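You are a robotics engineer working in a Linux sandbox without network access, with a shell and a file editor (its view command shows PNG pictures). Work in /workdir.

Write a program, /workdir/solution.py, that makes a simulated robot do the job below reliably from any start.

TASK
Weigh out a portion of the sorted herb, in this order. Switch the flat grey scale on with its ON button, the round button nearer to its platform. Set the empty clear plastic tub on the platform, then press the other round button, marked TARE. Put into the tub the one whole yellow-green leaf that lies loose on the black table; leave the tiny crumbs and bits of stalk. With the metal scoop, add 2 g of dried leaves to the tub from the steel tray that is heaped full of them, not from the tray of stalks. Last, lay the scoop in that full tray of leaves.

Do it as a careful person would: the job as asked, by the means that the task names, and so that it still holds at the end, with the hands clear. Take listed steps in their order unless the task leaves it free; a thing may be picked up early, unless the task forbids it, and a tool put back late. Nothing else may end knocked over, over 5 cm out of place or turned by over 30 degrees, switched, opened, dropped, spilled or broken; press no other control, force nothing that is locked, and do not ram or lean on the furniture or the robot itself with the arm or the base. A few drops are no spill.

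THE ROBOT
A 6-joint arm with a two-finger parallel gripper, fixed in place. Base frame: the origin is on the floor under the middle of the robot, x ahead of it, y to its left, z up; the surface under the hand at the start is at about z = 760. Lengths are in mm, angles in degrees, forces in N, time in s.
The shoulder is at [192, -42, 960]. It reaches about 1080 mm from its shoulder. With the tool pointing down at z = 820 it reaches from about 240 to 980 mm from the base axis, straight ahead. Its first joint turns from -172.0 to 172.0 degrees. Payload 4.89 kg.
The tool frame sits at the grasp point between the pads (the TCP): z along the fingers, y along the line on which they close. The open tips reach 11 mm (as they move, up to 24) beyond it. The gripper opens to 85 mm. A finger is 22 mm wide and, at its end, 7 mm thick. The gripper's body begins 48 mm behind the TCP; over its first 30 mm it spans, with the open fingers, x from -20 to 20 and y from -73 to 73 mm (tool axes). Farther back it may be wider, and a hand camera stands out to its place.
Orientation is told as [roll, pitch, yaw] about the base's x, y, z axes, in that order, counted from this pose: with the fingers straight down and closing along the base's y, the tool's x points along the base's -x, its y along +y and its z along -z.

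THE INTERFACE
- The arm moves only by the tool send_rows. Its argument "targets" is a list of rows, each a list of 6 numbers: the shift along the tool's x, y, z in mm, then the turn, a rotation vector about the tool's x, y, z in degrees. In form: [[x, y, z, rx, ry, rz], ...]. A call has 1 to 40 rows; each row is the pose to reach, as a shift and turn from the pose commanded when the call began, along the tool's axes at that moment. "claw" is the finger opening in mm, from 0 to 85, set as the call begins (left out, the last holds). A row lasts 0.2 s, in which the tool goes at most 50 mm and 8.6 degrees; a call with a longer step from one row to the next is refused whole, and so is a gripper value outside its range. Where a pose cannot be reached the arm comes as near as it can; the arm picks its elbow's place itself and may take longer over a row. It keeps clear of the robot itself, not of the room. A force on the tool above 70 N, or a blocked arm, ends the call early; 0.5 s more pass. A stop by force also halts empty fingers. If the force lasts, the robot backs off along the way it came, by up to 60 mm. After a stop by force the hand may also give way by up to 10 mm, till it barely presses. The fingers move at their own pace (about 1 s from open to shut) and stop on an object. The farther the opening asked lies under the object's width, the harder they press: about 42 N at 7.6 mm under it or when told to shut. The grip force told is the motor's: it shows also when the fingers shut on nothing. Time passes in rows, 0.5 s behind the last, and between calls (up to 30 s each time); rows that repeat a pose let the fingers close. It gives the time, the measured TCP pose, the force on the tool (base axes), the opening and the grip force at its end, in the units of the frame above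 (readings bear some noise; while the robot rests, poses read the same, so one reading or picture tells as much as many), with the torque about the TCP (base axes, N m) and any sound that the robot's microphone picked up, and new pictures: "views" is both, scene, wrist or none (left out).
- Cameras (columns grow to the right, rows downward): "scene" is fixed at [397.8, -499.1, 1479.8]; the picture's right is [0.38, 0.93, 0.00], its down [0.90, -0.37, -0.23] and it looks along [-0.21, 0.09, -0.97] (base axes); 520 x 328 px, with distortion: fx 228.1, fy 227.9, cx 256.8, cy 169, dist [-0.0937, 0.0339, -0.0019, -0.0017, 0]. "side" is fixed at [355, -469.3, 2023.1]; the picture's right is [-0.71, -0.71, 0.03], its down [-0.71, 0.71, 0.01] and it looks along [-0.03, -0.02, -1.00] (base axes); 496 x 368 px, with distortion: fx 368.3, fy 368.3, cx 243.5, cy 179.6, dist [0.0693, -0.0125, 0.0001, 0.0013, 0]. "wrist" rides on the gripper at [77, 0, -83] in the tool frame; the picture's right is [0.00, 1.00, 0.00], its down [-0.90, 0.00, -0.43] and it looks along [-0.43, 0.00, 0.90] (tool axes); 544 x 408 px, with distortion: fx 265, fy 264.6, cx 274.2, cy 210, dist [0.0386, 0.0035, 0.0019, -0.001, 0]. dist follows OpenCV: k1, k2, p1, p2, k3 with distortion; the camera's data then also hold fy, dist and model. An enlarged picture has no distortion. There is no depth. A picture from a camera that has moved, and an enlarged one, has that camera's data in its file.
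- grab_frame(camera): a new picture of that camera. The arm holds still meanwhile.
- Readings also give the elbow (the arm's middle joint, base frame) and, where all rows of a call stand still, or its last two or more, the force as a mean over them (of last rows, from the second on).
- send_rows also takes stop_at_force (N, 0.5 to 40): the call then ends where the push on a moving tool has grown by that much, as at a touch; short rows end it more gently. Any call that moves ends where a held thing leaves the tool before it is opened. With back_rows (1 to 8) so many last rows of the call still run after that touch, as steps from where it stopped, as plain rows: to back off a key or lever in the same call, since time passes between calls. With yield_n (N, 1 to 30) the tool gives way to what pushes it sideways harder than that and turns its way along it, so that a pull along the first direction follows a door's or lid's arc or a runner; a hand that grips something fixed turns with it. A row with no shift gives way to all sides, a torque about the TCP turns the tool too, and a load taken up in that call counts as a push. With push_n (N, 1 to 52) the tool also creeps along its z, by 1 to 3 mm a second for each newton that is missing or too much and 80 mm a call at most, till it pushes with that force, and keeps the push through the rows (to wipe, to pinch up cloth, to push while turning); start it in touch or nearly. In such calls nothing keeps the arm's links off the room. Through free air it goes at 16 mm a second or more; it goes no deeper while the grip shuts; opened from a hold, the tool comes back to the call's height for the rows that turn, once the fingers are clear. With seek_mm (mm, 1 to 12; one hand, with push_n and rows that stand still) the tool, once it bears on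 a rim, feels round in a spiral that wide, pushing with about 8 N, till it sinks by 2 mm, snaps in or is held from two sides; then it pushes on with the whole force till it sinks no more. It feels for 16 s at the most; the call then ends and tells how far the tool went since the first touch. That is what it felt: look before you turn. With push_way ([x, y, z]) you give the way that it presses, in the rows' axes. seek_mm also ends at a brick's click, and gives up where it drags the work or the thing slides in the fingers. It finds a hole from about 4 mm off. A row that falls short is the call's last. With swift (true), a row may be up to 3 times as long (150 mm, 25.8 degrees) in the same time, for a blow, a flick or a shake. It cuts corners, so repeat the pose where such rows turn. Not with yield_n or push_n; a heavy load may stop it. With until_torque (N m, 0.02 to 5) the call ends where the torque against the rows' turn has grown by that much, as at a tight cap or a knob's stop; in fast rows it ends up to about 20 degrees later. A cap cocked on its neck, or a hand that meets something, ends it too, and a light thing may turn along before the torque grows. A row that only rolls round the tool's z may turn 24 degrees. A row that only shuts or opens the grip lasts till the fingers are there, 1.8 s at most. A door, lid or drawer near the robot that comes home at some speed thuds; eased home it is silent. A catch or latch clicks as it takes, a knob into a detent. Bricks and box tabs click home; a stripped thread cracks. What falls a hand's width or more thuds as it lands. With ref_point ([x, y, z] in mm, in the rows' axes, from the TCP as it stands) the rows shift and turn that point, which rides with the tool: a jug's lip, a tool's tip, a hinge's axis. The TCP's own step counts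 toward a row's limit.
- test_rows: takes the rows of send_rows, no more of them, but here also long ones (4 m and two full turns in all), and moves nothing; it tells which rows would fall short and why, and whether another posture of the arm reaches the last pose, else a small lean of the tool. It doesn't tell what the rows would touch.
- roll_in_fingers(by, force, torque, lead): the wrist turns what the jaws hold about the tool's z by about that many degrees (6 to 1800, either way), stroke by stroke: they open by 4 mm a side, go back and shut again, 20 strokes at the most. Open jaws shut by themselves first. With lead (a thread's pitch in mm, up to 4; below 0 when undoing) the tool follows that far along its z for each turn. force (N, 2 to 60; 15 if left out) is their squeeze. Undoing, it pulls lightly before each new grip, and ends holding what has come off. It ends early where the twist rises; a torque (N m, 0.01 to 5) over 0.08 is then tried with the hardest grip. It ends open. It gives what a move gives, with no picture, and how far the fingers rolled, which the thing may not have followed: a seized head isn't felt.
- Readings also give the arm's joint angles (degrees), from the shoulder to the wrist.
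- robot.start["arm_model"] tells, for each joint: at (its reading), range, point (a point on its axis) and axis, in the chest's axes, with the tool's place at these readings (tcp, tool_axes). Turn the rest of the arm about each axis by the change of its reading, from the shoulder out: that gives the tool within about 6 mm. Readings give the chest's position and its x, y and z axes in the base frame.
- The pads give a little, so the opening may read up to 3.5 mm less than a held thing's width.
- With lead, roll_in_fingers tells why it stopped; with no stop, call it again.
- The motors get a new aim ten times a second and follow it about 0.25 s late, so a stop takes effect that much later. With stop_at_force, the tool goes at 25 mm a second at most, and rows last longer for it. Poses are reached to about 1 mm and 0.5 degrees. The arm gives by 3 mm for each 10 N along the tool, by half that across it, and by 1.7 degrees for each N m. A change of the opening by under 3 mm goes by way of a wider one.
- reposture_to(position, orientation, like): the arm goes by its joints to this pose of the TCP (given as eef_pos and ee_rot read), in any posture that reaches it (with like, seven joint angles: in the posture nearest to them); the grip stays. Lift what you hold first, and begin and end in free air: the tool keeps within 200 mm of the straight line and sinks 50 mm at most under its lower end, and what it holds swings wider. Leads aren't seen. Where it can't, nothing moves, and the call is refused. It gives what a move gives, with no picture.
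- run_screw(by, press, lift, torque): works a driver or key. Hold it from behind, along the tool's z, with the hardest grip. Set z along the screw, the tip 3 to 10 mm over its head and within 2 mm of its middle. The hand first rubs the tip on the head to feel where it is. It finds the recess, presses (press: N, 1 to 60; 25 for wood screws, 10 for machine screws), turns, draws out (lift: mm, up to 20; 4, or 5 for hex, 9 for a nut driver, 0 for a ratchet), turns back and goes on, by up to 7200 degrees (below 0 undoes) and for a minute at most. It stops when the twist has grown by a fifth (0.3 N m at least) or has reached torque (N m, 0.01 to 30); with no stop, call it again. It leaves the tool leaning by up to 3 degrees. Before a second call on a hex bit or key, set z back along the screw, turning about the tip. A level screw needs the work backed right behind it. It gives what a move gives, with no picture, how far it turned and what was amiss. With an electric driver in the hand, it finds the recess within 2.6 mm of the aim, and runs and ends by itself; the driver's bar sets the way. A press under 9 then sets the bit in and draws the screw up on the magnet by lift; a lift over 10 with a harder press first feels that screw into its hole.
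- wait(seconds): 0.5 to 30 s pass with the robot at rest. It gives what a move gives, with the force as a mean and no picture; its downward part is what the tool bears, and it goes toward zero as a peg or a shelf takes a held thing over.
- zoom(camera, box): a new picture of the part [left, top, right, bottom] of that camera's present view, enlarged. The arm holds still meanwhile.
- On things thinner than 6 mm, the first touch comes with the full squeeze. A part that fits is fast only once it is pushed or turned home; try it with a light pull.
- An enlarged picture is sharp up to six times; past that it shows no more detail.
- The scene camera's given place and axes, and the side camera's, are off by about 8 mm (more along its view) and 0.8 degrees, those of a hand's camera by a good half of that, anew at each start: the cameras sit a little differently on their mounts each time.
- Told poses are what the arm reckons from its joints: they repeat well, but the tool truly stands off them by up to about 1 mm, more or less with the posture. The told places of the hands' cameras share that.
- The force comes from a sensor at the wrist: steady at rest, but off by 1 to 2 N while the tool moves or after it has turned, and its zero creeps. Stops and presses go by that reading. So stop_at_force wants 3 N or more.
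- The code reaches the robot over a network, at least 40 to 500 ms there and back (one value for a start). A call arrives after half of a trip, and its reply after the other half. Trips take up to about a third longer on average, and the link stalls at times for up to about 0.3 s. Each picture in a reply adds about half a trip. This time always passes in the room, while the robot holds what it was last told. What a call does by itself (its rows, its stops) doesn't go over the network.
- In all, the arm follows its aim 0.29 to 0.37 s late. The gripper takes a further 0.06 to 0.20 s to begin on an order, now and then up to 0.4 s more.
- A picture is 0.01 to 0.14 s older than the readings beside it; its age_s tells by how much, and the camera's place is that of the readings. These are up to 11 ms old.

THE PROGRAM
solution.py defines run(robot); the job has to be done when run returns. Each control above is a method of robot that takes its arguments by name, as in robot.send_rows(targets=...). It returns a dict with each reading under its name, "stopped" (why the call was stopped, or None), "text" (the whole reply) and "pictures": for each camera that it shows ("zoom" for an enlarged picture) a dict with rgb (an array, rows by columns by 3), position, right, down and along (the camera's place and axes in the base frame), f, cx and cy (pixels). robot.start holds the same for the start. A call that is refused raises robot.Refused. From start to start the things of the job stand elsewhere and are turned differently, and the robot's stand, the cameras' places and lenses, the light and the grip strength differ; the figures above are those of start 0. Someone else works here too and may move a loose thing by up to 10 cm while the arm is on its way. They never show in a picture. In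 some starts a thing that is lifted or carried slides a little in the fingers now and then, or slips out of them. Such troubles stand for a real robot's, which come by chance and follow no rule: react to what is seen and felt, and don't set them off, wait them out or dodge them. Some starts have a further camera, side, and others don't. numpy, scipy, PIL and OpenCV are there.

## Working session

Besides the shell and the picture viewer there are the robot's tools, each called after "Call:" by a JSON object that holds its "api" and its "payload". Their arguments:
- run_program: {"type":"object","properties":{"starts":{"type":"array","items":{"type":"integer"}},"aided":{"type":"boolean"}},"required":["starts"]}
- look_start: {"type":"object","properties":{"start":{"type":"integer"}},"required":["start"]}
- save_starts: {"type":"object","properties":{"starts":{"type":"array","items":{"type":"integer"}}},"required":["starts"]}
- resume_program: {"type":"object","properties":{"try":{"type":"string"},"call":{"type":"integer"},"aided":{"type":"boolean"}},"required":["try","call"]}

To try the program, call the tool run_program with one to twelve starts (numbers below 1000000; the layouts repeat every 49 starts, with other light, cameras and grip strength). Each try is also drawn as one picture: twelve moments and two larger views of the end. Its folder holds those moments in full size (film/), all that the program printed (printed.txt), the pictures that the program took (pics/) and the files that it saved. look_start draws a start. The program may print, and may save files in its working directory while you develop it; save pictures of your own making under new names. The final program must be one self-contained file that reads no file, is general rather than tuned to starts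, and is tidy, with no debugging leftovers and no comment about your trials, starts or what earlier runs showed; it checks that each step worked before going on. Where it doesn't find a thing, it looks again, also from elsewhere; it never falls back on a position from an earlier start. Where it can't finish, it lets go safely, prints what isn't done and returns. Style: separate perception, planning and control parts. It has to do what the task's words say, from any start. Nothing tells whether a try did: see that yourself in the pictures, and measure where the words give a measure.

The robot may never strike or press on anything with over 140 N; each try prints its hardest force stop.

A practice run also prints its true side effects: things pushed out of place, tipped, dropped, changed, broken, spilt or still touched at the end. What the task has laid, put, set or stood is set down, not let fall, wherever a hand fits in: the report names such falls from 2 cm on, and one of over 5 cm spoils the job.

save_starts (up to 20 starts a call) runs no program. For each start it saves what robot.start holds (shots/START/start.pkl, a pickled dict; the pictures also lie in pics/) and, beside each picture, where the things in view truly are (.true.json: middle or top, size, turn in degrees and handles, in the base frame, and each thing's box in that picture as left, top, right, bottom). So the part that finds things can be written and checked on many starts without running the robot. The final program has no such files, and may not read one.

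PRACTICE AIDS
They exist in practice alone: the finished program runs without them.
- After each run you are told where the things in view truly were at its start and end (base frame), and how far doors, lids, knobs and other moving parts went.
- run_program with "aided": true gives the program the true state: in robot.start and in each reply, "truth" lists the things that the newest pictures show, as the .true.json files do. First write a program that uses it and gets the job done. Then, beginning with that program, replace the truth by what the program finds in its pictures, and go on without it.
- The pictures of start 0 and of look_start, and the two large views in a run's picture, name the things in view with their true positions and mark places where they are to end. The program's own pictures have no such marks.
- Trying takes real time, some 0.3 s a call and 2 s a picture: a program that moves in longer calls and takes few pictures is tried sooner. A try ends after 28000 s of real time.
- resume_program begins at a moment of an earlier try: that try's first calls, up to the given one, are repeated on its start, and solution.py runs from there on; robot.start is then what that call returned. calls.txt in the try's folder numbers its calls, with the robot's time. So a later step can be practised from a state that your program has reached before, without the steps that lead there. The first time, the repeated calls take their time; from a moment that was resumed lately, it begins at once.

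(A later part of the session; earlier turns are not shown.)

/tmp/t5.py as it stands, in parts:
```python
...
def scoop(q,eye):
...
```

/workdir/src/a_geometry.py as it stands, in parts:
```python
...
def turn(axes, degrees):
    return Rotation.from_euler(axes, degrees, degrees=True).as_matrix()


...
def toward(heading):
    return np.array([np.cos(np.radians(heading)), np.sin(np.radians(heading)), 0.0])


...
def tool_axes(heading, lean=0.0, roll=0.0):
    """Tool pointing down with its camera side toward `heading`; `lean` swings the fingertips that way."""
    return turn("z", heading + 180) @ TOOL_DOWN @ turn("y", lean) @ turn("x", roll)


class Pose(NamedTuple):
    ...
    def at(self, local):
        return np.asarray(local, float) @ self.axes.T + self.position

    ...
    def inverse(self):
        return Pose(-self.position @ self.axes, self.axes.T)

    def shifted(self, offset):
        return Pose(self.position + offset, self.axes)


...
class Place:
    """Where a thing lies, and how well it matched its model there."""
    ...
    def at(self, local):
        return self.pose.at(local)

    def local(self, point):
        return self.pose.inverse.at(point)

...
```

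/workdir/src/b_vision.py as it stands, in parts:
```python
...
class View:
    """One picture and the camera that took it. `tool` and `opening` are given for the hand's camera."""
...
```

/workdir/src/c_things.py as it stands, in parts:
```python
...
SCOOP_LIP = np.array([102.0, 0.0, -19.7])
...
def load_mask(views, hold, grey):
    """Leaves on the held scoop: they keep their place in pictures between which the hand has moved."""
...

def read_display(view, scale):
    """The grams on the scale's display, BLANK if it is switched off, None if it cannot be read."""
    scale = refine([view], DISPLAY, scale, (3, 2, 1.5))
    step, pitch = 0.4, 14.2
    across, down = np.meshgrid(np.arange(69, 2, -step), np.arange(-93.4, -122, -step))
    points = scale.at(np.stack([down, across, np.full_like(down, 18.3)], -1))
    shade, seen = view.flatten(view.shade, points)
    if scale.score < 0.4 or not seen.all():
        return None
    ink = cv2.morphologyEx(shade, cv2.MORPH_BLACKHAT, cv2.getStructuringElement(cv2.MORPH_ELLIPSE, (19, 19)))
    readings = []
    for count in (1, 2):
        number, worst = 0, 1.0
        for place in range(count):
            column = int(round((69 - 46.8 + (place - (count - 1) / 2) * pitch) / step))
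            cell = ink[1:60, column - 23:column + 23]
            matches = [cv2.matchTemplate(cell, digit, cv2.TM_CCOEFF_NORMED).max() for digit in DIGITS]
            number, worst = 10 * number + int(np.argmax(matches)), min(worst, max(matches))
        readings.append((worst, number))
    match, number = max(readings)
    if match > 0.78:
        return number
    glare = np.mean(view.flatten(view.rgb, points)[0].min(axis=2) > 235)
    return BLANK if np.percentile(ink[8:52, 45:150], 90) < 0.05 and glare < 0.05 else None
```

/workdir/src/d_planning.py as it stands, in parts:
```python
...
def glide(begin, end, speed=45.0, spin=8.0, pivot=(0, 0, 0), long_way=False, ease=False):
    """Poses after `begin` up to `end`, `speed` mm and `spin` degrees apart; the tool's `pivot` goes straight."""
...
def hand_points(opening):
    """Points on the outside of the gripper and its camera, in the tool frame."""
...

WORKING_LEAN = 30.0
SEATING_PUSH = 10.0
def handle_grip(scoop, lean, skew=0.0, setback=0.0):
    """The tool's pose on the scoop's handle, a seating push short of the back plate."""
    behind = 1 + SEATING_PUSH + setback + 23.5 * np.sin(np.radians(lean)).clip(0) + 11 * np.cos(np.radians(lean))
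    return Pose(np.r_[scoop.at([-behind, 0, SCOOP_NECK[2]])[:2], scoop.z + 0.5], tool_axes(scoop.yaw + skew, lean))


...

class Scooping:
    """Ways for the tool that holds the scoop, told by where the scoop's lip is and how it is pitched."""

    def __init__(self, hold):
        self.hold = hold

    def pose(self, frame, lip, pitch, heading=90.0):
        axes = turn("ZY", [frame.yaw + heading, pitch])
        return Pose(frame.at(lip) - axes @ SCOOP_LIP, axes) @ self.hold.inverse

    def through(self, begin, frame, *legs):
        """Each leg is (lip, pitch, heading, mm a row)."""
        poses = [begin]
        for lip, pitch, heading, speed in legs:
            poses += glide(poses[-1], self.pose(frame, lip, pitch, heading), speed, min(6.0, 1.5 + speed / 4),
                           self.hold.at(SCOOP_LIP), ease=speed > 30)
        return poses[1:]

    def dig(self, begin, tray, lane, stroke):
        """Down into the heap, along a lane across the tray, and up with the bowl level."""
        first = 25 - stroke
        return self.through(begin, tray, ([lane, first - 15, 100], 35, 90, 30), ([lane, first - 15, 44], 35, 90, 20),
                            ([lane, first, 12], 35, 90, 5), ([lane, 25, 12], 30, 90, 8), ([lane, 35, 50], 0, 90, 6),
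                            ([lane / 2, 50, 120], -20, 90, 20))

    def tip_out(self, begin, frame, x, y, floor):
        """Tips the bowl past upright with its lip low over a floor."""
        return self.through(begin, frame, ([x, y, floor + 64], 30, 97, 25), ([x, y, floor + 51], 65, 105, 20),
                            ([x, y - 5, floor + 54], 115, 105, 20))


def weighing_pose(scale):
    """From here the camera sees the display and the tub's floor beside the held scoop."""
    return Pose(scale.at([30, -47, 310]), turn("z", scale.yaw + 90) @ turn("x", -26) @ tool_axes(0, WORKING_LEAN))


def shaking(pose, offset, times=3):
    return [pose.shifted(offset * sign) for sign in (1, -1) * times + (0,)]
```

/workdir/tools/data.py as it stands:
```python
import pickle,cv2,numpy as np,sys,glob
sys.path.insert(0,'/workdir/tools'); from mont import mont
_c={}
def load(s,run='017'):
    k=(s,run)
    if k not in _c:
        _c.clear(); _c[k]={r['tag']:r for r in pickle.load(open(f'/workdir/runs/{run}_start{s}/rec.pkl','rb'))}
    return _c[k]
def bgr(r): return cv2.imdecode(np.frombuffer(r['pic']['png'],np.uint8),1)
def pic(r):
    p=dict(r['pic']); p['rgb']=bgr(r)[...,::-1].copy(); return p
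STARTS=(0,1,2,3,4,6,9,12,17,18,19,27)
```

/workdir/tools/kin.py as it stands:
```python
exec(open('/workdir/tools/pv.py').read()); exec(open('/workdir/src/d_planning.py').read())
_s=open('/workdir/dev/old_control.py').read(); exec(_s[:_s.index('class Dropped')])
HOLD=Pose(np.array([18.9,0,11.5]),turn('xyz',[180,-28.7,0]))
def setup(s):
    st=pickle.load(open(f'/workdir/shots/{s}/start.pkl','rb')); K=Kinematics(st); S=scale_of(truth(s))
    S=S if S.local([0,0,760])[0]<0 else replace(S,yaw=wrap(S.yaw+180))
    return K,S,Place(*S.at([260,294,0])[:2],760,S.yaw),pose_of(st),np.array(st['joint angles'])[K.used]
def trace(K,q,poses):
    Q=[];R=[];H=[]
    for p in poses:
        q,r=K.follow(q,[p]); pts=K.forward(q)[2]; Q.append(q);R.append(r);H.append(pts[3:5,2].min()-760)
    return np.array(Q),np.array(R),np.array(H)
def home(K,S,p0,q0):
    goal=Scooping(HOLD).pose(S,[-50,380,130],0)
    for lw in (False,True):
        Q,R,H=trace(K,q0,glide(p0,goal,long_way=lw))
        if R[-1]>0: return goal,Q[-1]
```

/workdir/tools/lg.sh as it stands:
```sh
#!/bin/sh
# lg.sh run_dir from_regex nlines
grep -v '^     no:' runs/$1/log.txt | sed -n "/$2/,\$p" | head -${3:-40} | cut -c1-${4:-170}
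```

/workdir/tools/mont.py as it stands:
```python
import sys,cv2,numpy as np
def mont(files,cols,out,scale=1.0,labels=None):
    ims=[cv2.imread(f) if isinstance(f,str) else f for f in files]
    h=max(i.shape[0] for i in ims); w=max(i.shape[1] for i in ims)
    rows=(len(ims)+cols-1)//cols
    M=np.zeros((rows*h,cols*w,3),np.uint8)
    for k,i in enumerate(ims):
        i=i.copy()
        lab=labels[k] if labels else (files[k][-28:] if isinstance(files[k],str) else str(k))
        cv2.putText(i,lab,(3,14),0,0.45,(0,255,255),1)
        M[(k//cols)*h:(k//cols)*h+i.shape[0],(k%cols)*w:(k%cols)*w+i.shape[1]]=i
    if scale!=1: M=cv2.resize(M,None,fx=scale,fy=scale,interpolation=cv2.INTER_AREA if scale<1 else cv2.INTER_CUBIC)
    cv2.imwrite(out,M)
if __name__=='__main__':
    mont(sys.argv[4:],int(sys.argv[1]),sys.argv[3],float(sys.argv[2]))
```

```bash
cd /workdir && cat > tools/t_kin2.py <<'EOF'
exec(open('/workdir/tools/kin.py').read())
sc=Scooping(HOLD); SET=[]
for s,y0 in ((0,-45),(1,0)):
    K,S0,Y,p0,q0=setup(s)
    for bx in (-581,-681):
        for by in (200,300):
            o=-turn('z',y0)@[bx,by,0]; S=Place(o[0],o[1],760,y0); Y=Place(*S.at([260,294,0])[:2],760,y0)
            SET.append((K,S,Y)+home(K,S,p0,q0))
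if __name__=='__main__':
  print('pour: room/height/elbow')
  for pt in (100,105,110,115,125):
    row=[]
    for hd in (30,45,55,65,75,85,90,95,100):
        r=h=e=999
        for K,S,Y,g,q in SET:
          for x in (-15,20):
            P=sc.through(g,S,([x,0,130],-5,90,45),([x,-15,85],30,(90+hd)/2,45),([x,-15,72],65,hd,45),([x,-20,75],pt,hd,20)); Q,R,H=trace(K,q,P)
            r,h,e=min(r,R.min()),min(h,H[-12:].min()),min(e,Q[:,2].min())
        row.append(f'{hd}:{r:.0f}/{h:.0f}/{e:.0f}')
    print(pt,*row)
  print('dig: elbow at lip positions')
  for hd in (90,70,50,30,0):
    row=[]
    for x in (-110,-80,-50,-20,10,40):
        e=999
        for K,S,Y,g,q in SET:
            P=sc.through(g,Y,([x,-20,100],35,hd,45),([x,0,12],35,hd,45),([x,30,120],0,hd,45)); Q,R,H=trace(K,q,P); e=min(e,R.min(),Q[:,2].min())
        row.append(f'{x}:{e:.0f}')
    print(hd,*row)
EOF
python3 tools/t_kin2.py
```

```text
pour: room/height/elbow
100 30:-157/253/-14 45:5/344/7 55:5/324/7 65:5/285/7 75:5/235/7 85:5/203/7 90:5/194/7 95:5/188/7 100:5/184/7
105 30:-142/241/-13 45:-14/227/-12 55:5/316/7 65:4/275/7 75:4/208/7 85:4/170/7 90:5/162/7 95:5/157/7 100:5/155/7
110 30:-218/311/-10 45:-134/223/-9 55:5/307/7 65:0/274/7 75:-1/175/7 85:-1/134/7 90:-0/129/7 95:3/126/7 100:5/125/7
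115 30:-271/218/-14 45:-221/174/-14 55:-2/292/0 65:-3/273/7 75:-6/126/7 85:-6/98/7 90:-5/96/7 95:-0/95/7 100:5/95/7
125 30:-389/126/-14 45:-171/228/-14 55:-121/179/-9 65:-49/79/-5 75:-65/74/7 85:-26/49/7 90:-27/44/7 95:-10/42/7 100:-4/40/7
dig: elbow at lip positions
90 -110:44 -80:36 -50:22 -20:-106 10:-123 40:-229
70 -110:43 -80:43 -50:41 -20:28 10:-42 40:-167
50 -110:43 -80:43 -50:43 -20:36 10:21 40:-114
30 -110:31 -80:30 -50:30 -20:30 10:30 40:7
0 -110:-4 -80:-4 -50:-4 -20:-4 10:-4 40:-4
```

```bash
cd /workdir && cat > tools/rec.py <<'EOF'
exec(open('/workdir/tools/pv.py').read())
def recs(run):
    out={}
    for r in pickle.load(open(f'/workdir/runs/{run}/rec.pkl','rb')):
        for n,x in list(r.items()):
            if isinstance(x,tuple) and len(x)==2 and isinstance(x[0],str): r[n]=Place(**x[1]) if x[0]=='Place' else Pose(*x[1])
        p,tool,op,mount=r['args']; p=dict(p,rgb=cv2.imdecode(np.frombuffer(r['png'],np.uint8),1)[...,::-1].copy())
        r['v']=View(p,tool and Pose(*tool),op,mount); out[r['tag']]=r
    return out
def B(r): return r['v'].rgb[...,::-1].copy()
EOF
cat > tools/t_load.py <<'EOF'
exec(open('/workdir/tools/rec.py').read())
ims=[];labs=[]
for run,ks in (('020_start17',range(5)),):
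    R=recs(run)
    for k in ks:
        a,b=R[f'c{k}_tray-15'],R[f'c{k}_tray15']; m=load_mask([a['v'],b['v']],R[f'c{k}_bare']['hold'],a['grey'])
        im=B(a); im2=im.copy(); im2[m>0]=(255,0,255); z=R[f'c{k}_zoom']
        for i in (im,im2,B(R[f'c{k}_bare']),B(R[f'c{k}_hover']),B(R[f'c{k}_look'])): ims.append(cv2.resize(i[0:250,165:385],None,fx=1.2,fy=1.2)); labs.append(f"{z['stroke']} {z['load']:.0f}")
        ims.append(cv2.resize(B(z),(400,300))[:,100:364]); labs.append(f"{z['shown']} {z['area']:.0f}")
mont(ims,6,'/workdir/view/a.png',1,labs)
EOF
python3 tools/t_load.py
```

```text
(no output)
```

View /workdir/view/a.png

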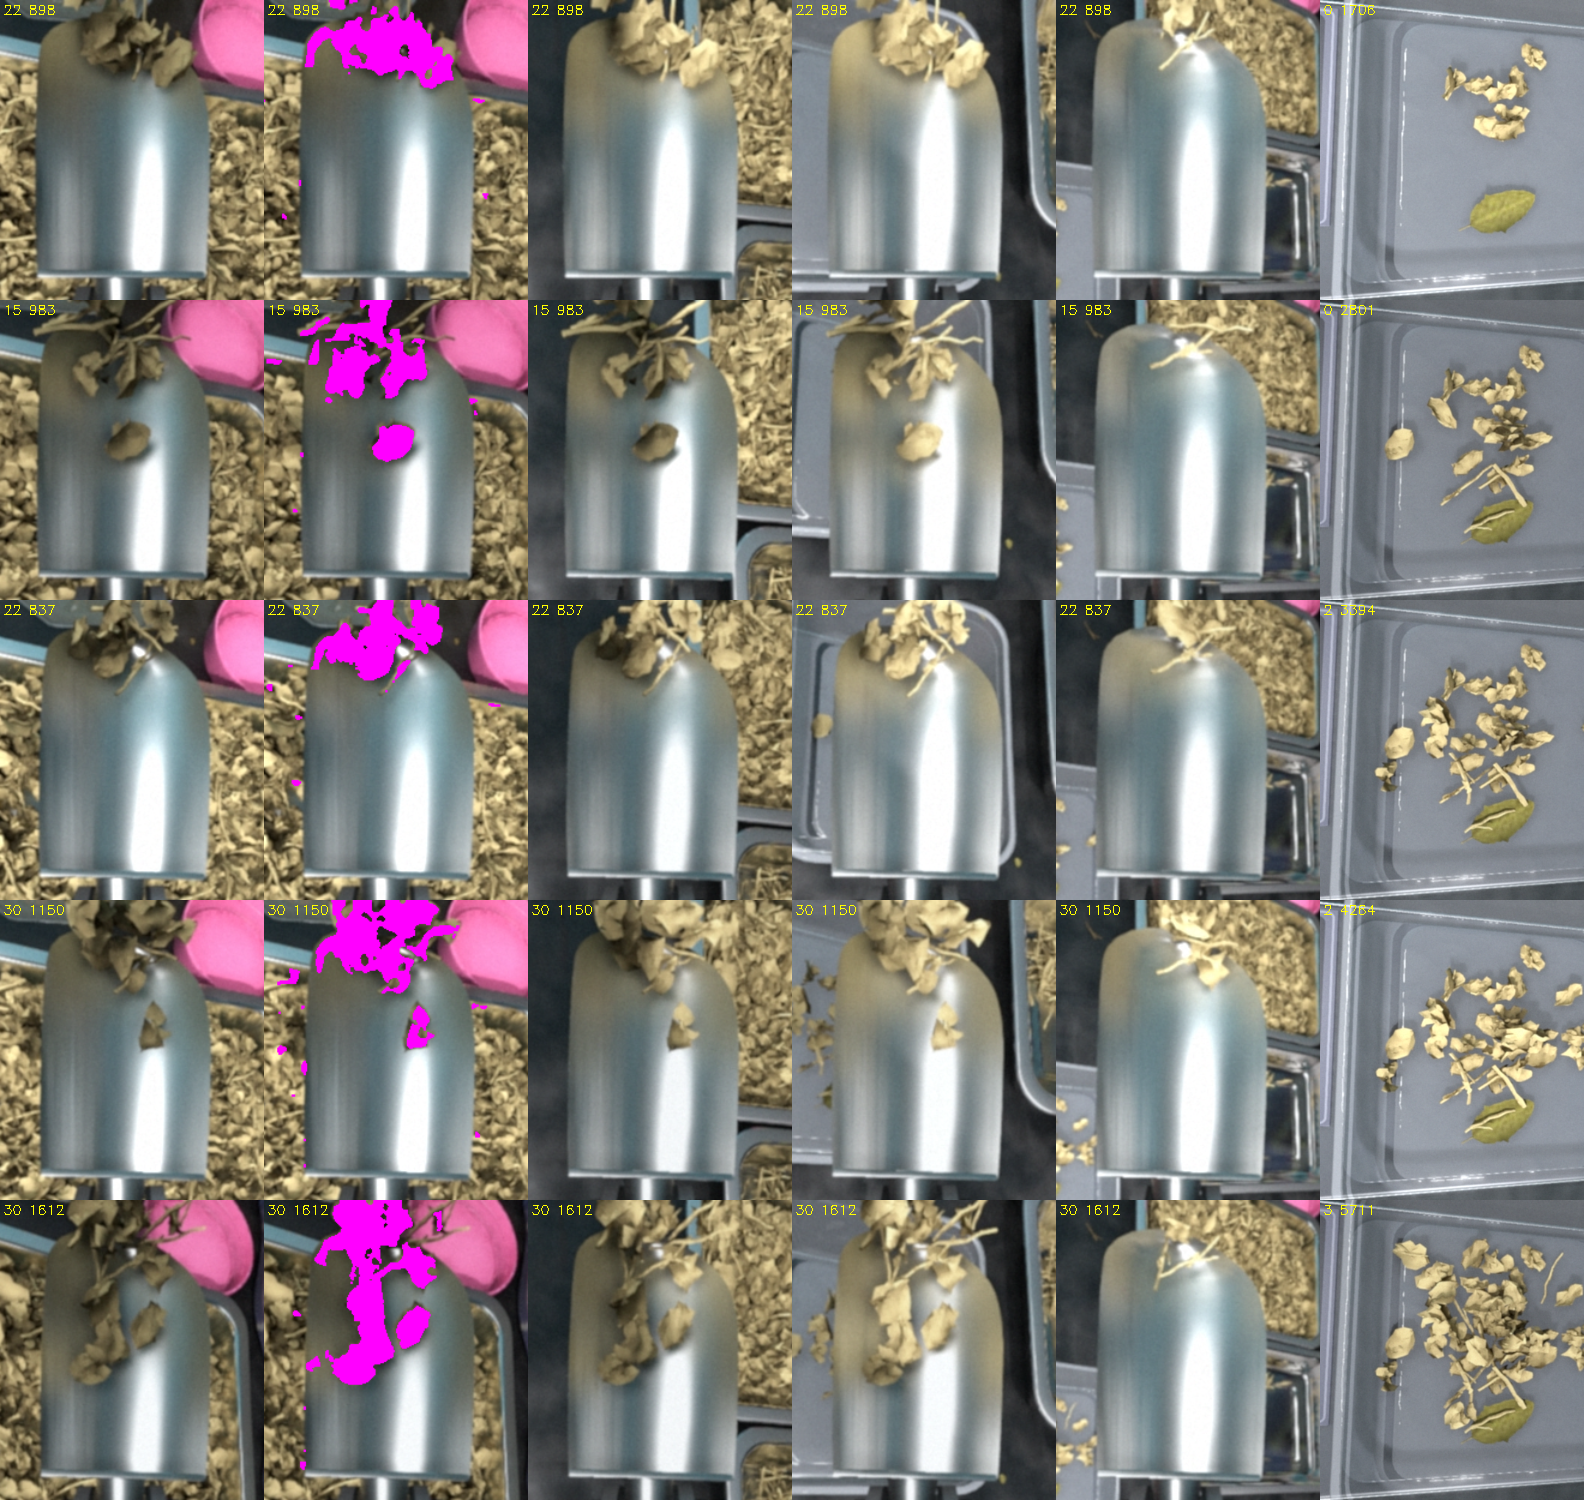

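```bash
cd /workdir && cat > tools/t_load2.py <<'EOF'
exec(open('/workdir/tools/rec.py').read())
ims=[];labs=[]
for run,ks in (('020_start3',range(4)),('020_start35',(1,2,3,5)),('020_start22',range(3)),('020_start19',(0,))):
    R=recs(run)
    for k in ks:
        z=R[f'c{k}_zoom']; ims.append(cv2.resize(B(z),(440,330))); labs.append(f"{run[4:]} load {z['load']:.0f} g {z['shown']} area {z['area']-637:.0f}")
mont(ims,4,'/workdir/view/a.png',1,labs)
EOF
python3 tools/t_load2.py
```

```text
(no output)
```

View /workdir/view/a.png

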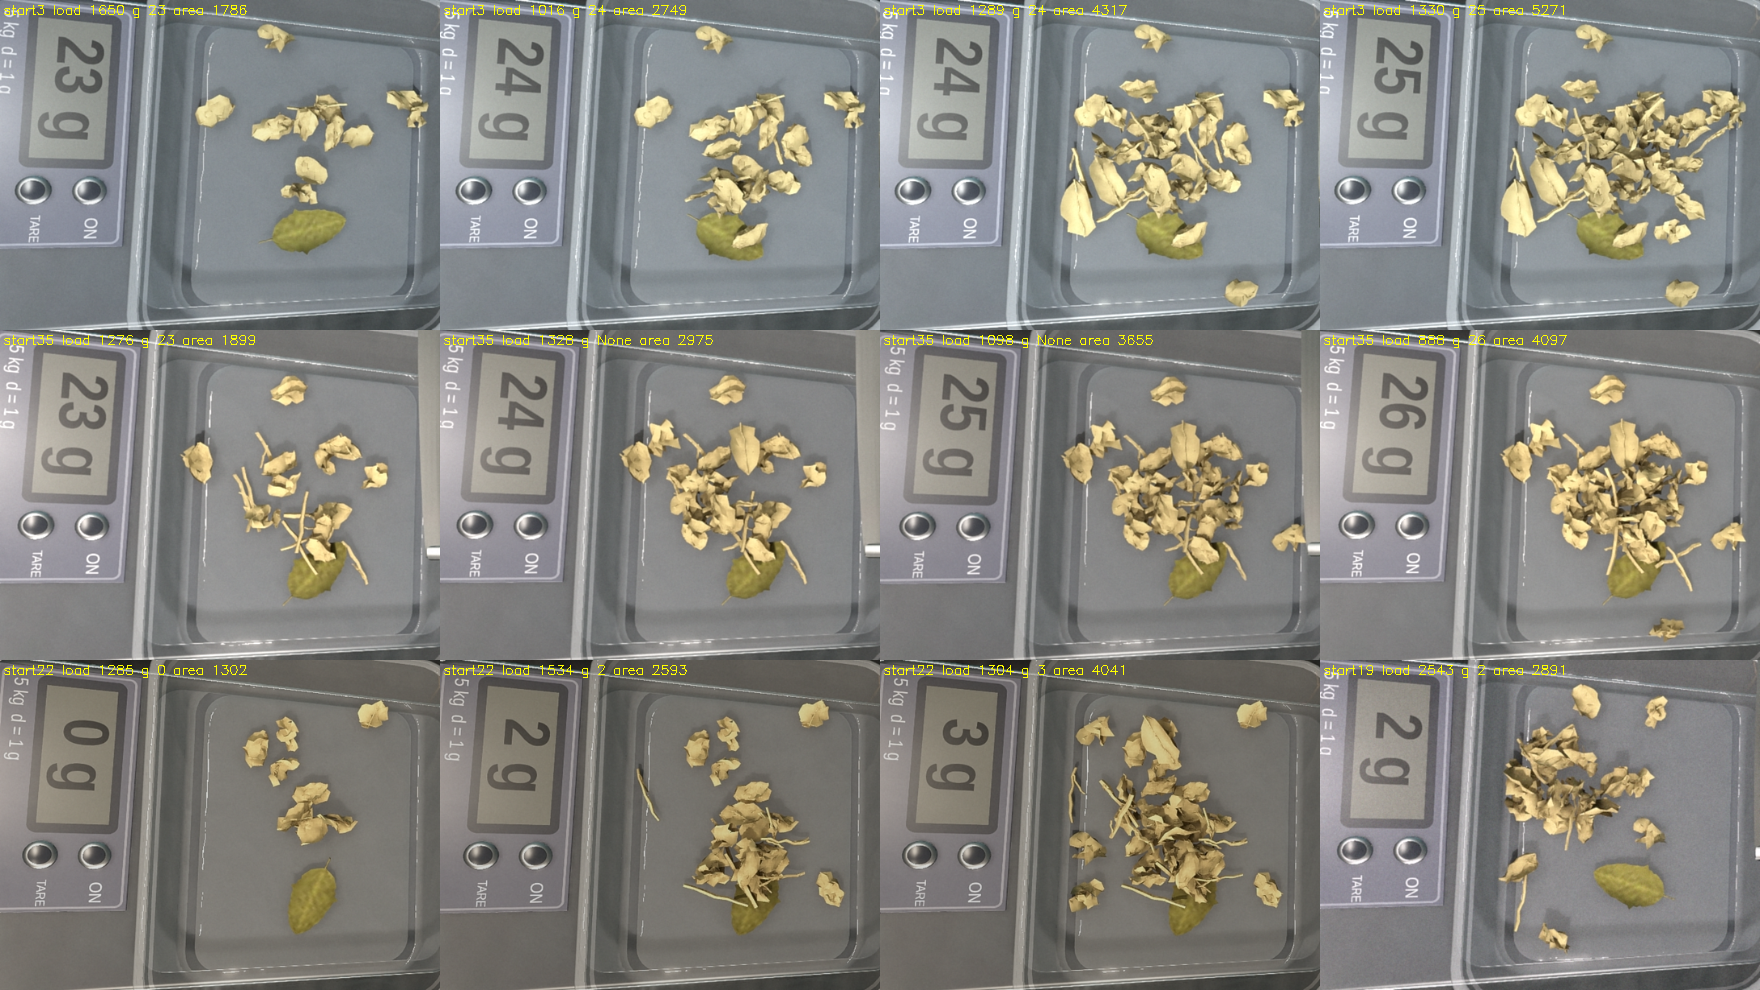

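```bash
cd /workdir && for s in 0 7 26 35 3 19 1 17 29 22; do echo "== $s: $(grep -v '^     no:' runs/020_start$s/log.txt | sed -n '/> add_leaf/,/> take_scoop/p' | grep 'close_in =\|grip =\|stop:\|herb_area\|raised' | sed 's/stopped in //; s/the commanded pos[a-z ]*//; s/the force on the tool changed by as much as was asked;/F/; s/#[0-9]* p[0-9]* *//; s/close_in = .Grasp(Pose\[[^]]*\]\[[^]]*\]/G/' | tr -s ' ' | tr '\n' '|' | cut -c1-620)"; done; tools/lg.sh 020_start7 '> take_scoop' 30 ; tools/lg.sh 020_start1 '> take_scoop' 30;  tools/lg.sh 020_start29 '> take_scoop' 40 | grep -v 'find_scoop\|seek'
```

```text
== 0: 128s G c34 fTrue),P(356,-506,0 y-0 p-0 r-0 s0.93)]| stop: row 4: F [356.1, -505.9, 780.7] [0.4, 0.0, 0.6]|133s grip = 23.10| stop: row 3: the held thing left the tool; [356.0, -506.5, 801.1] [0.4, 0.3, 0.6]|136s grip = 30.00|140s herb_area_in_tub = 0.00|157s G c19 fTrue),P(357,-507,0 y6 p-0 r-0 s0.95)]| stop: row 4: F [357.7, -507.3, 781.6] [-0.1, 0.1, 0.7]|163s grip = 24.30|170s grip = 38.40|176s herb_area_in_tub = 639.94|
== 7: 95s G c92 fTrue),P(572,-134,0 y14 p-0 r-0 s0.96)]|100s grip = 44.00| stop: row 18: the held thing left the tool; [684.2, -286.0, 841.0] [0.2, -0.4, -0.8]|105s grip = 30.40|109s herb_area_in_tub = 637.98|
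== 26: 141s G c73 fTrue),P(346,-465,0 y-58 p-0 r-0 s0.95)]|146s grip = 22.90| stop: row 3: the held thing left the tool; [345.8, -464.1, 796.9] [-0.1, -0.4, -0.1]|150s grip = 30.40|154s herb_area_in_tub = 0.00|169s G c2 fTrue),P(351,-457,0 y-100 p-0 r-0 s0.93)]| stop: row 4: F [352.2, -456.2, 781.7] [-0.8, 0.2, 0.6]|175s grip = 25.60|183s grip = 39.20|189s herb_area_in_tub = 639.94|
== 35: 98s G c73 fTrue),P(707,-174,0 y21 p-0 r-0 s0.90)]|103s grip = 22.40| stop: row 3: the held thing left the tool; [707.3, -174.7, 795.9] [-0.3, -1.0, -0.8]|106s grip = 30.10|110s herb_area_in_tub = 0.00|124s G c34 fTrue),P(710,-168,0 y46 p0 r0 s0.89)]| stop: row 4: F [709.9, -168.2, 781.0] [-0.7, 0.1, 0.7]|130s grip = 25.60|137s grip = 39.20|142s herb_area_in_tub = 640.43|
== 3: 97s G c2 fTrue),P(404,-452,0 y-30 p-0 r-0 s0.87)]| stop: row 4: F [405.2, -453.9, 782.0] [-0.4, -0.1, -0.3]|102s grip = 25.60|109s grip = 39.20|116s herb_area_in_tub = 638.96|
== 19: 166s G c0 fTrue),P(536,-27,0 y-23 p-0 r-0 s0.99)]| stop: row 4: F [535.8, -26.6, 782.2] [-0.1, -0.4, 0.6]|173s grip = 25.50|182s grip = 39.10|189s herb_area_in_tub = 639.45|
== 1: 95s G c4 fTrue),P(605,-165,0 y71 p0 r0 s0.82)]| stop: row 4: F [605.4, -166.2, 781.8] [-0.1, -0.6, -0.3]|100s grip = 25.60|108s grip = 39.60|112s herb_area_in_tub = 637.49|
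== 17: 122s G c3 fTrue),P(389,-470,0 y-20 p-0 r-0 s0.98)]| stop: row 4: F [389.7, -470.5, 782.1] [0.4, 0.3, 0.7]|126s grip = 25.60|135s grip = 39.60|142s herb_area_in_tub = 633.57|
== 29: 120s G c32 fTrue),P(411,-476,0 y-77 p-0 r-0 s0.97)]| stop: row 4: F [411.2, -476.6, 781.2] [0.9, 0.3, 0.3]|125s grip = 25.60|133s grip = 39.60|138s herb_area_in_tub = 638.96|
== 22: 118s G c4 fTrue),P(653,-82,0 y72 p0 r0 s0.88)]| stop: row 4: F [653.4, -81.6, 782.0] [0.7, -0.1, 0.5]|123s grip = 25.50|131s grip = 39.50|135s herb_area_in_tub = 643.86|
109s #75 > take_scoop
109s #75 > seek scoop
113s #77 p31   find_scoop = P(604,32,28 y328 p0 r12 s0.76)
113s #77 p31   seek = P(604,32,28 y328 p0 r12 s0.76)
113s #77 > close_in scoop
120s #82 p32   find_scoop = P(604,33,28 y328 p0 r13 s0.78)
124s #83 p33   find_scoop = P(603,33,28 y328 p0 r13 s0.77)
126s #84 p34   find_scoop = P(603,32,28 y328 p0 r11 s0.72)
126s #84 p34   close_in = [Grasp(Pose[576.3, 50.3, 788.0][180.0, -30.0, -25.7] c18 fTrue),P(603,32,28 y328 p0 r11 s0.72)]
128s #85 p34   grip = 23.60
132s #87 p34   grip = 18.80
135s #89 > let_go
135s #89 > park_scoop
136s #90 park_scoop raised Mishap('a pose was out of reach')
136s #90 let_go raised Mishap('a pose was out of reach')
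136s #90 take_scoop raised Mishap('a pose was out of reach')
112s #71 > take_scoop
112s #71 > seek scoop
115s #73 p31   find_scoop = P(455,-159,28 y176 p0 r11 s0.60)
115s #73 p31   seek = P(455,-159,28 y176 p0 r11 s0.60)
115s #73 > close_in scoop
119s #76 p32   find_scoop = P(455,-160,28 y176 p0 r11 s0.72)
122s #77 p33   find_scoop = P(550,-154,28 y179 p0 r12 s0.64)
124s #78 > seek scoop
126s #80 p34   find_scoop = P(550,-153,28 y179 p0 r12 s0.62)
126s #80 p34   seek = P(550,-153,28 y179 p0 r12 s0.62)
126s #80 close_in raised StepFailed('there is no way to grip the scoop')
126s #80 take_scoop raised StepFailed('there is no way to grip the scoop')
138s #89 > take_scoop
142s #91 > close_in scoop
165s #103 p44   close_in = [Grasp(Pose[572.9, -114.5, 788.0][-180.0, 0.0, -167.2] c100 fFalse),P(551,-118,28 y193 p0 r-11 s0.72)]
167s #104 p44   grip = 23.80
170s #106 p44   grip = 18.00
179s #108 > park_scoop
   stop: stopped in row 10: the force on the tool changed by as much as was asked; the commanded po [426.6, -329.6, 788.2] [-0.3, -0.6, -0.5]
186s #112 p45   grip = 36.00
192s #116 > close_in scoop
204s #121 p49   close_in = [Grasp(Pose[410.2, -340.0, 788.0][180.0, -30.0, 47.2] c0 fTrue),P(431,-316,28 y47 p0 r-11 s0.69)]
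206s #122 p49   grip = 24.10
209s #124 p49   grip = 19.10
212s #126 p50   scoop_in_hand = Pose[19.0, -2.8, 11.1][167.3, -29.2, -0.6]
   stop: stopped in row 10: the held thing left the tool; the commanded pose is now the measured on [351.2, -447.3, 913.3] [-1.7, -0.1, -0.7]
```

```bash
cd /workdir && tools/lg.sh 020_start26 '> take_scoop' 62 140 | grep -v 'find_scoop\|seek\|close_in\|grip =' ; ls runs/020_start26/pics/*wrist.png | tail -24 | head -12 | xargs -n1 basename | tr '\n' ' '; python3 tools/mont.py 3 1 view/a.png $(ls runs/020_start26/pics/*wrist.png | tail -19 | head -6)
```

```text
189s #110 > take_scoop
216s #122 p50   scoop_in_hand = Pose[19.9, 0.7, 11.9][-166.1, -29.1, 1.2]
221s #124 p52   read_display = 0
221s #124 p52   herb_area_in_tub = 633.08
240s #129 p54   scoop_in_hand = Pose[19.9, -0.5, 9.9][-172.7, -25.9, 2.1]
240s #129 p54   load_area = 63.95
247s #131 p56   scoop_in_hand = Pose[20.2, -0.8, 9.9][-174.9, -25.7, 1.7]
262s #136 p58   read_display = 0
262s #136 p58   herb_area_in_tub = 1139.25
282s #141 p60   scoop_in_hand = Pose[19.6, -2.2, 10.3][-178.2, -25.3, 1.2]
282s #141 p60   load_area = 941.42
289s #143 p62   scoop_in_hand = Pose[19.4, -2.3, 11.0][-177.9, -25.3, 1.5]
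304s #148 p64   read_display = 0
304s #148 p64   herb_area_in_tub = 1991.36
323s #153 p66   scoop_in_hand = Pose[19.0, -2.7, 10.2][-179.8, -23.9, 1.2]
323s #153 p66   load_area = 343.27
330s #155 p68   scoop_in_hand = Pose[19.7, -3.4, 9.7][-178.7, -24.3, 1.6]
345s #160 p70   read_display = 0
345s #160 p70   herb_area_in_tub = 2446.08
365s #165 p72   scoop_in_hand = Pose[19.4, -3.2, 12.8][-179.1, -30.4, 1.8]
365s #165 p72   load_area = 1890.88
372s #167 p74   scoop_in_hand = Pose[20.4, -3.7, 12.7][170.0, -29.2, 1.1]
mishap a pose was out of reach
379s #169 > let_go
379s #169 > park_scoop
   stop: stopped in row 9: the force on the tool changed by as much as was asked; the commanded pos [454.2, -373.9, 790.3] [-0.6, -0.4, 0.0]
396s #176 > take_scoop
421s #188 p79   scoop_in_hand = Pose[19.5, 0.7, 11.6][-170.2, -29.3, 0.5]
441s #193 p81   scoop_in_hand = Pose[19.2, 0.7, 12.1][-168.8, -29.8, 1.0]
441s #193 p81   load_area = 1086.02
448s #195 p83   scoop_in_hand = Pose[18.6, 0.1, 11.7][-171.7, -28.0, 1.6]
463s #200 p85   read_display = None
463s #200 p85   herb_area_in_tub = 2501.94
482s #205 p87   scoop_in_hand = Pose[18.6, -0.4, 12.3][-173.1, -28.1, 1.9]
482s #205 p87   load_area = 955.44
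489s #207 p89   scoop_in_hand = Pose[18.8, -0.5, 11.7][-173.3, -28.7, 1.7]
504s #212 p91   read_display = None
504s #212 p91   herb_area_in_tub = 3450.09
524s #217 p93   scoop_in_hand = Pose[18.3, -1.7, 12.1][-177.6, -28.4, 1.0]
524s #217 p93   load_area = 524.81
249_wrist.png 254_wrist.png 259_wrist.png 260_wrist.png 261_wrist.png 262_wrist.png 267_wrist.png 273_wrist.png 276_wrist.png 278_wrist.png 280_wrist.png 282_wrist.png 
```

View /workdir/view/a.png

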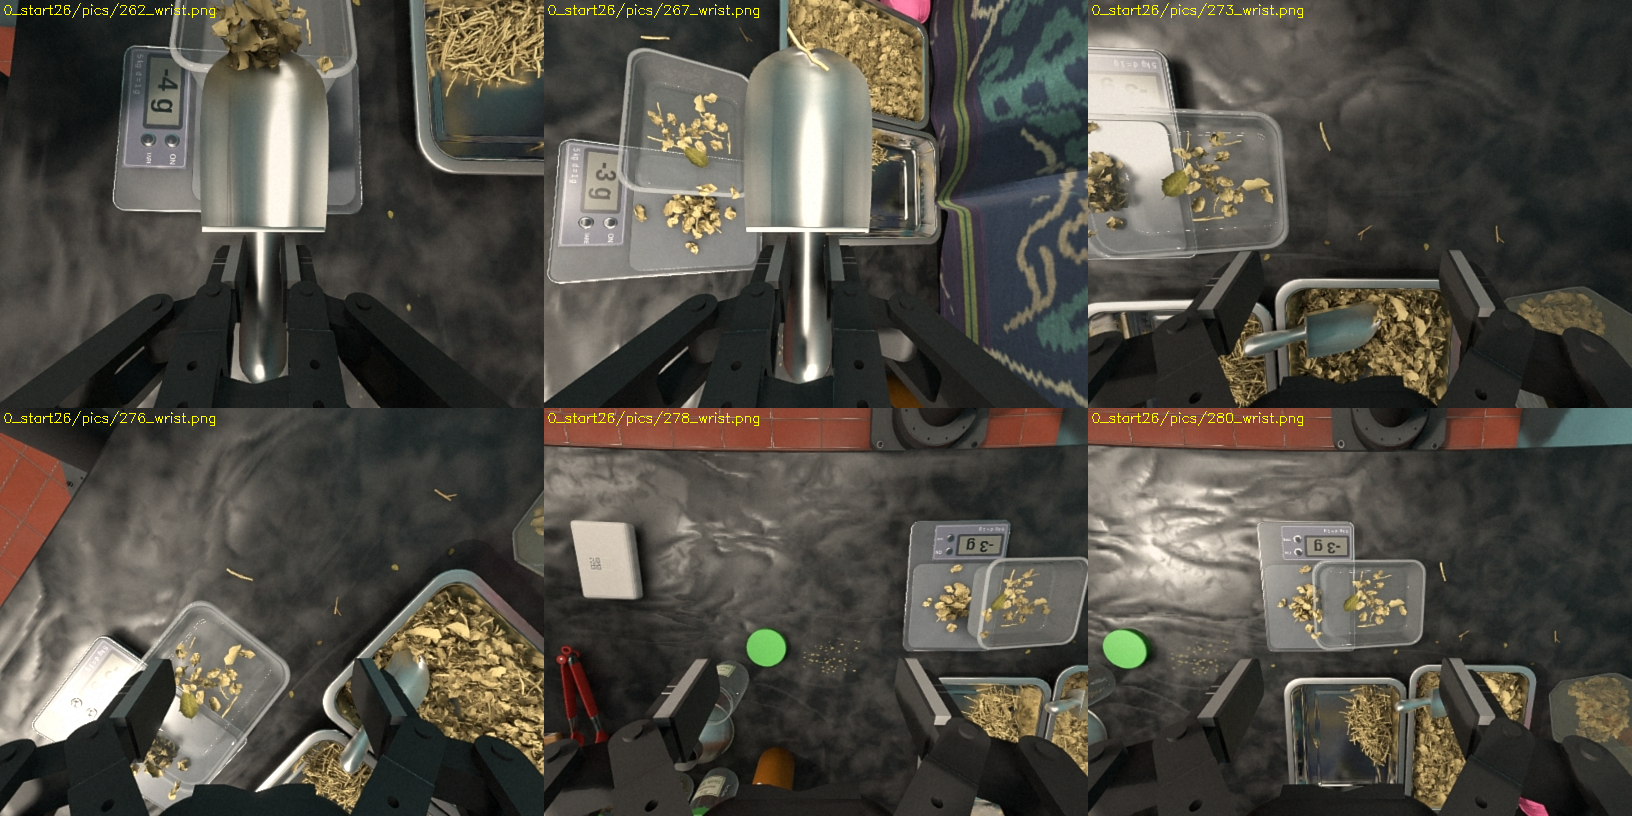

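```bash
cd /workdir && python3 - <<'EOF'
s=open('src/d_planning.py').read()
a=s.index('class Scooping:'); b=s.index('def shaking(')
s=s[:a]+'''class Scooping:
    """Ways for the tool that holds the scoop, told by where the scoop's lip is and how far it points down."""

    DIG_HEADING, POUR_HEADING = 70.0, 90.0
    STEEPEST_LEAN = -72.0

    def __init__(self, hold):
        self.lip = hold.at(SCOOP_LIP)
        self.lean = float(np.degrees(np.arctan2(hold.axes[2, 0], hold.axes[0, 0])))

    def pose(self, frame, lip, pitch, heading):
        axes = tool_axes(frame.yaw + heading, max(self.lean - pitch, self.STEEPEST_LEAN))
        return Pose(frame.at(lip) - axes @ self.lip, axes)

    def through(self, begin, frame, heading, *legs):
        """Each leg is (lip, pitch, mm a row)."""
        poses = [begin]
        for lip, pitch, speed in legs:
            poses += glide(poses[-1], self.pose(frame, lip, pitch, heading), speed, min(6.0, 1.5 + speed / 4),
                           self.lip, ease=speed > 30)
        return poses[1:]

    def over_tray(self, begin, tray, *legs):
        return self.through(begin, tray, self.DIG_HEADING, *legs)

    def dig(self, begin, tray, spot, stroke):
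        """Down into the heap, `stroke` mm along through it up to a spot, and up with the bowl level."""
        def lip(way, height):
            return np.r_[spot, height] + toward(self.DIG_HEADING) * way

        return self.over_tray(begin, tray, (lip(-stroke - 15, 110), 20, 30), (lip(-stroke - 15, 44), 35, 20),
                              (lip(-stroke, 12), 35, 5), (lip(0, 12), 30, 8), (lip(10, 55), 0, 6),
                              ([-50, 40, 115], -15, 20))

    def shed(self, begin, tray, pitch):
        """Tips the bowl forward low over the heap, so that some of its load slides back."""
        return self.over_tray(begin, tray, ([-60, 0, 80], 20, 20), ([-60, -10, 58], pitch, 20))

    def show_load(self, begin, tray, side):
        return self.over_tray(begin, tray, ([-50 + 15 * side, 30, 140], -5, 20))

    def hover(self, begin, scale, speed):
        """Level over the tub, where the camera sees the display beside the scoop."""
        return self.through(begin, scale, self.POUR_HEADING, ([-20, 0, 135], -3, speed))

    def tip_out(self, begin, scale):
        """Tips the bowl past upright, with its lip just over the middle of the tub."""
        return self.through(begin, scale, self.POUR_HEADING, ([0, -5, 88], 30, 25), ([0, -10, 72], 65, 20),
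                            ([0, -15, 75], 115, 20))

    def tip_back(self, begin, scale):
        return self.through(begin, scale, self.POUR_HEADING, ([0, -5, 95], 45, 25))

    def lay(self, begin, tray):
        """Level over the heap, with the handle and the fingers inside the tray's rim."""
        return self.through(begin, tray, 30, ([55, 42, 120], 0, 35), ([55, 42, 48], 0, 20))


'''+s[b:]
s=s.replace('WORKING_LEAN = 30.0','WORKING_LEAN = 40.0')
open('src/d_planning.py','w').write(s)
EOF
cat > tools/t_kin3.py <<'EOF'
exec(open('/workdir/tools/kin.py').read())
def hold(lean):
    sco=Place(0,0,760+27.5); p=handle_grip(sco,40).shifted([10,0,0]); h=p.inverse@sco.pose
    R=turn('y',-(lean-40)); return Pose(R@h.position,R@h.axes)
for lean in (40,32,55):
  sc=Scooping(hold(lean)); print('lean',round(sc.lean),sc.lip)
  res={}
  for s,y0 in ((0,-45),(1,0)):
    K,S0,Y,p0,q0=setup(s)
    for bx in (-581,-681):
      for by in (200,300):
        o=-turn('z',y0)@[bx,by,0]; S=Place(o[0],o[1],760,y0); Y=Place(*S.at([260,294,0])[:2],760,y0)
        g=sc.pose(S,[-50,380,60],0,90); q=trace(K,q0,glide(p0,g))[0][-1]
        def go(name,P):
            global g,q
            Q,R,H=trace(K,q,P); g,q=P[-1],Q[-1]; ext=max(Y.local(p.at(hand_points(20)))[:,1].max() for p in P)
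            res.setdefault(name,[]).append((R.min(),H.min(),Q[:,2].min(),ext,np.abs(np.diff(Q,axis=0)).max() if len(Q)>1 else 0))
        for spot in ((-95,15),(-45,15),(-10,15),(-70,45)):
            go(f'dig{spot}',sc.dig(g,Y,spot,35)); go('show',sc.show_load(g,Y,1))
        for pt in (60,75,90): go(f'shed{pt}',sc.shed(g,Y,pt)); go('show',sc.show_load(g,Y,-1))
        go('hover',sc.hover(g,S,35)); go('tip',sc.tip_out(g,S)); go('back',sc.tip_back(g,S)); go('hover',sc.hover(g,S,25)); go('lay',sc.lay(g,Y))
  print(' | '.join(f'{n} r{min(x[0] for x in v):.0f} h{min(x[1] for x in v):.0f} e{min(x[2] for x in v):.0f} y{max(x[3] for x in v):.0f} dq{max(x[4] for x in v):.0f}' for n,v in res.items()))
EOF
python3 tools/t_kin3.py
```

```text
lean 40 [83.9 -0.  96.8]
dig(-95, 15) r42 h250 e63 y13 dq4 | show r-123 h275 e-79 y181 dq15 | dig(-45, 15) r51 h250 e53 y13 dq5 | dig(-10, 15) r39 h250 e41 y13 dq5 | dig(-70, 45) r55 h250 e57 y43 dq5 | shed60 r35 h332 e37 y79 dq6 | shed75 r4 h333 e6 y141 dq17 | shed90 r-123 h333 e3 y200 dq15 | hover r-84 h326 e-82 y-61 dq19 | tip r-104 h186 e-102 y-37 dq11 | back r-104 h223 e-102 y-50 dq9 | lay r-94 h200 e-92 y24 dq8
lean 32 [96.6 -0.  84.2]
dig(-95, 15) r41 h271 e63 y23 dq5 | show r-196 h295 e-77 y193 dq18 | dig(-45, 15) r50 h271 e52 y23 dq5 | dig(-10, 15) r38 h271 e40 y23 dq5 | dig(-70, 45) r55 h271 e57 y53 dq5 | shed60 r29 h350 e31 y94 dq7 | shed75 r-83 h289 e-13 y157 dq23 | shed90 r-234 h351 e-76 y210 dq25 | hover r-78 h344 e-76 y-45 dq8 | tip r-102 h192 e-100 y-53 dq10 | back r-102 h229 e-100 y-67 dq9 | lay r-85 h230 e-83 y29 dq7
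lean 55 [ 56.   -0.  115.2]
dig(-95, 15) r44 h213 e59 y-10 dq4 | show r-76 h236 e-74 y149 dq18 | dig(-45, 15) r52 h213 e54 y-10 dq5 | dig(-10, 15) r41 h213 e43 y-10 dq5 | dig(-70, 45) r53 h213 e57 y20 dq6 | shed60 r43 h295 e45 y59 dq6 | shed75 r27 h297 e29 y110 dq7 | shed90 r-165 h297 e-1 y172 dq23 | hover r-123 h289 e-74 y-62 dq22 | tip r-100 h247 e-98 y-39 dq18 | back r-100 h281 e-98 y-56 dq7 | lay r-94 h135 e-92 y16 dq13
```

```bash
cd /workdir && python3 - <<'EOF'
s=open('src/d_planning.py').read()
s=s.replace("return self.over_tray(begin, tray, ([-60, 0, 80], 20, 20), ([-60, -10, 58], pitch, 20))","return self.through(begin, tray, 105, ([-60, -5, 80], 20, 20), ([-60, -15, 58], pitch, 20))")
open('src/d_planning.py','w').write(s)
EOF
sed -i 's/for pt in (60,75,90)/for pt in (60,75,85)/' tools/t_kin3.py; python3 tools/t_kin3.py | sed 's/dig([^|]*| //g'
cat > tools/t_rd.py <<'EOF'
exec(open('/workdir/tools/rec.py').read())
import types
src=open('/workdir/src/c_things.py').read(); f=src[src.index('def read_display'):].replace('    match, number = max(readings)\n','    match, number = max(readings); print("   ",round(scale.score,2),np.round(readings,2).tolist())\n').replace("    if scale.score < 0.4 or not seen.all():\n","    if scale.score < 0.4 or not seen.all():\n        print('   early',scale.score,seen.mean())\n"); exec(f)
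for run in ('020_start35','020_start0'):
    for t,r in recs(run).items():
        if t.endswith('zoom') and (r['shown'] is None or t=='c1_zoom'): print(run,t,r['shown'],read_display(r['v'],r['scale']))
EOF
python3 tools/t_rd.py
```

```text
lean 40 [83.9 -0.  96.8]
show r-65 h275 e-63 y158 dq6 | shed60 r-157 h336 e-49 y74 dq15 | shed75 r-59 h304 e-57 y136 dq22 | shed85 r-113 h329 e0 y177 dq16 | hover r-1 h326 e2 y-61 dq19 | tip r9 h186 e20 y-37 dq11 | back r14 h223 e66 y-50 dq9 | lay r-1 h200 e1 y24 dq8
lean 32 [96.6 -0.  84.2]
show r-65 h295 e-63 y173 dq7 | shed60 r-2 h353 e2 y87 dq14 | shed75 r-62 h333 e-60 y152 dq15 | shed85 r-59 h299 e-57 y190 dq15 | hover r25 h344 e27 y-45 dq8 | tip r9 h192 e34 y-53 dq10 | back r15 h229 e71 y-67 dq9 | lay r25 h230 e27 y29 dq7
lean 55 [ 56.   -0.  115.2]
show r-76 h236 e-74 y123 dq5 | shed60 r-201 h302 e-1 y54 dq16 | shed75 r-232 h304 e-49 y105 dq18 | shed85 r-234 h294 e-67 y145 dq18 | hover r-147 h289 e-49 y-62 dq21 | tip r-99 h247 e-97 y-39 dq18 | back r-98 h281 e-96 y-56 dq7 | lay r-147 h135 e-86 y16 dq13
    0.54 [[0.31, 1.0], [0.82, 23.0]]
020_start35 c1_zoom 23 23
   early 0.32085193947164947 1.0
020_start35 c2_zoom None None
    0.53 [[0.3, 8.0], [0.76, 25.0]]
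020_start35 c3_zoom None None
    0.8 [[0.23, 0.0], [0.88, 24.0]]
020_start0 c1_zoom 24 24
    0.74 [[0.28, 0.0], [0.68, 24.0]]
020_start0 c4_zoom None None
    0.74 [[0.29, 0.0], [0.7, 24.0]]
020_start0 c5_zoom None None
    0.74 [[0.27, 6.0], [0.7, 23.0]]
020_start0 c6_zoom None None
```

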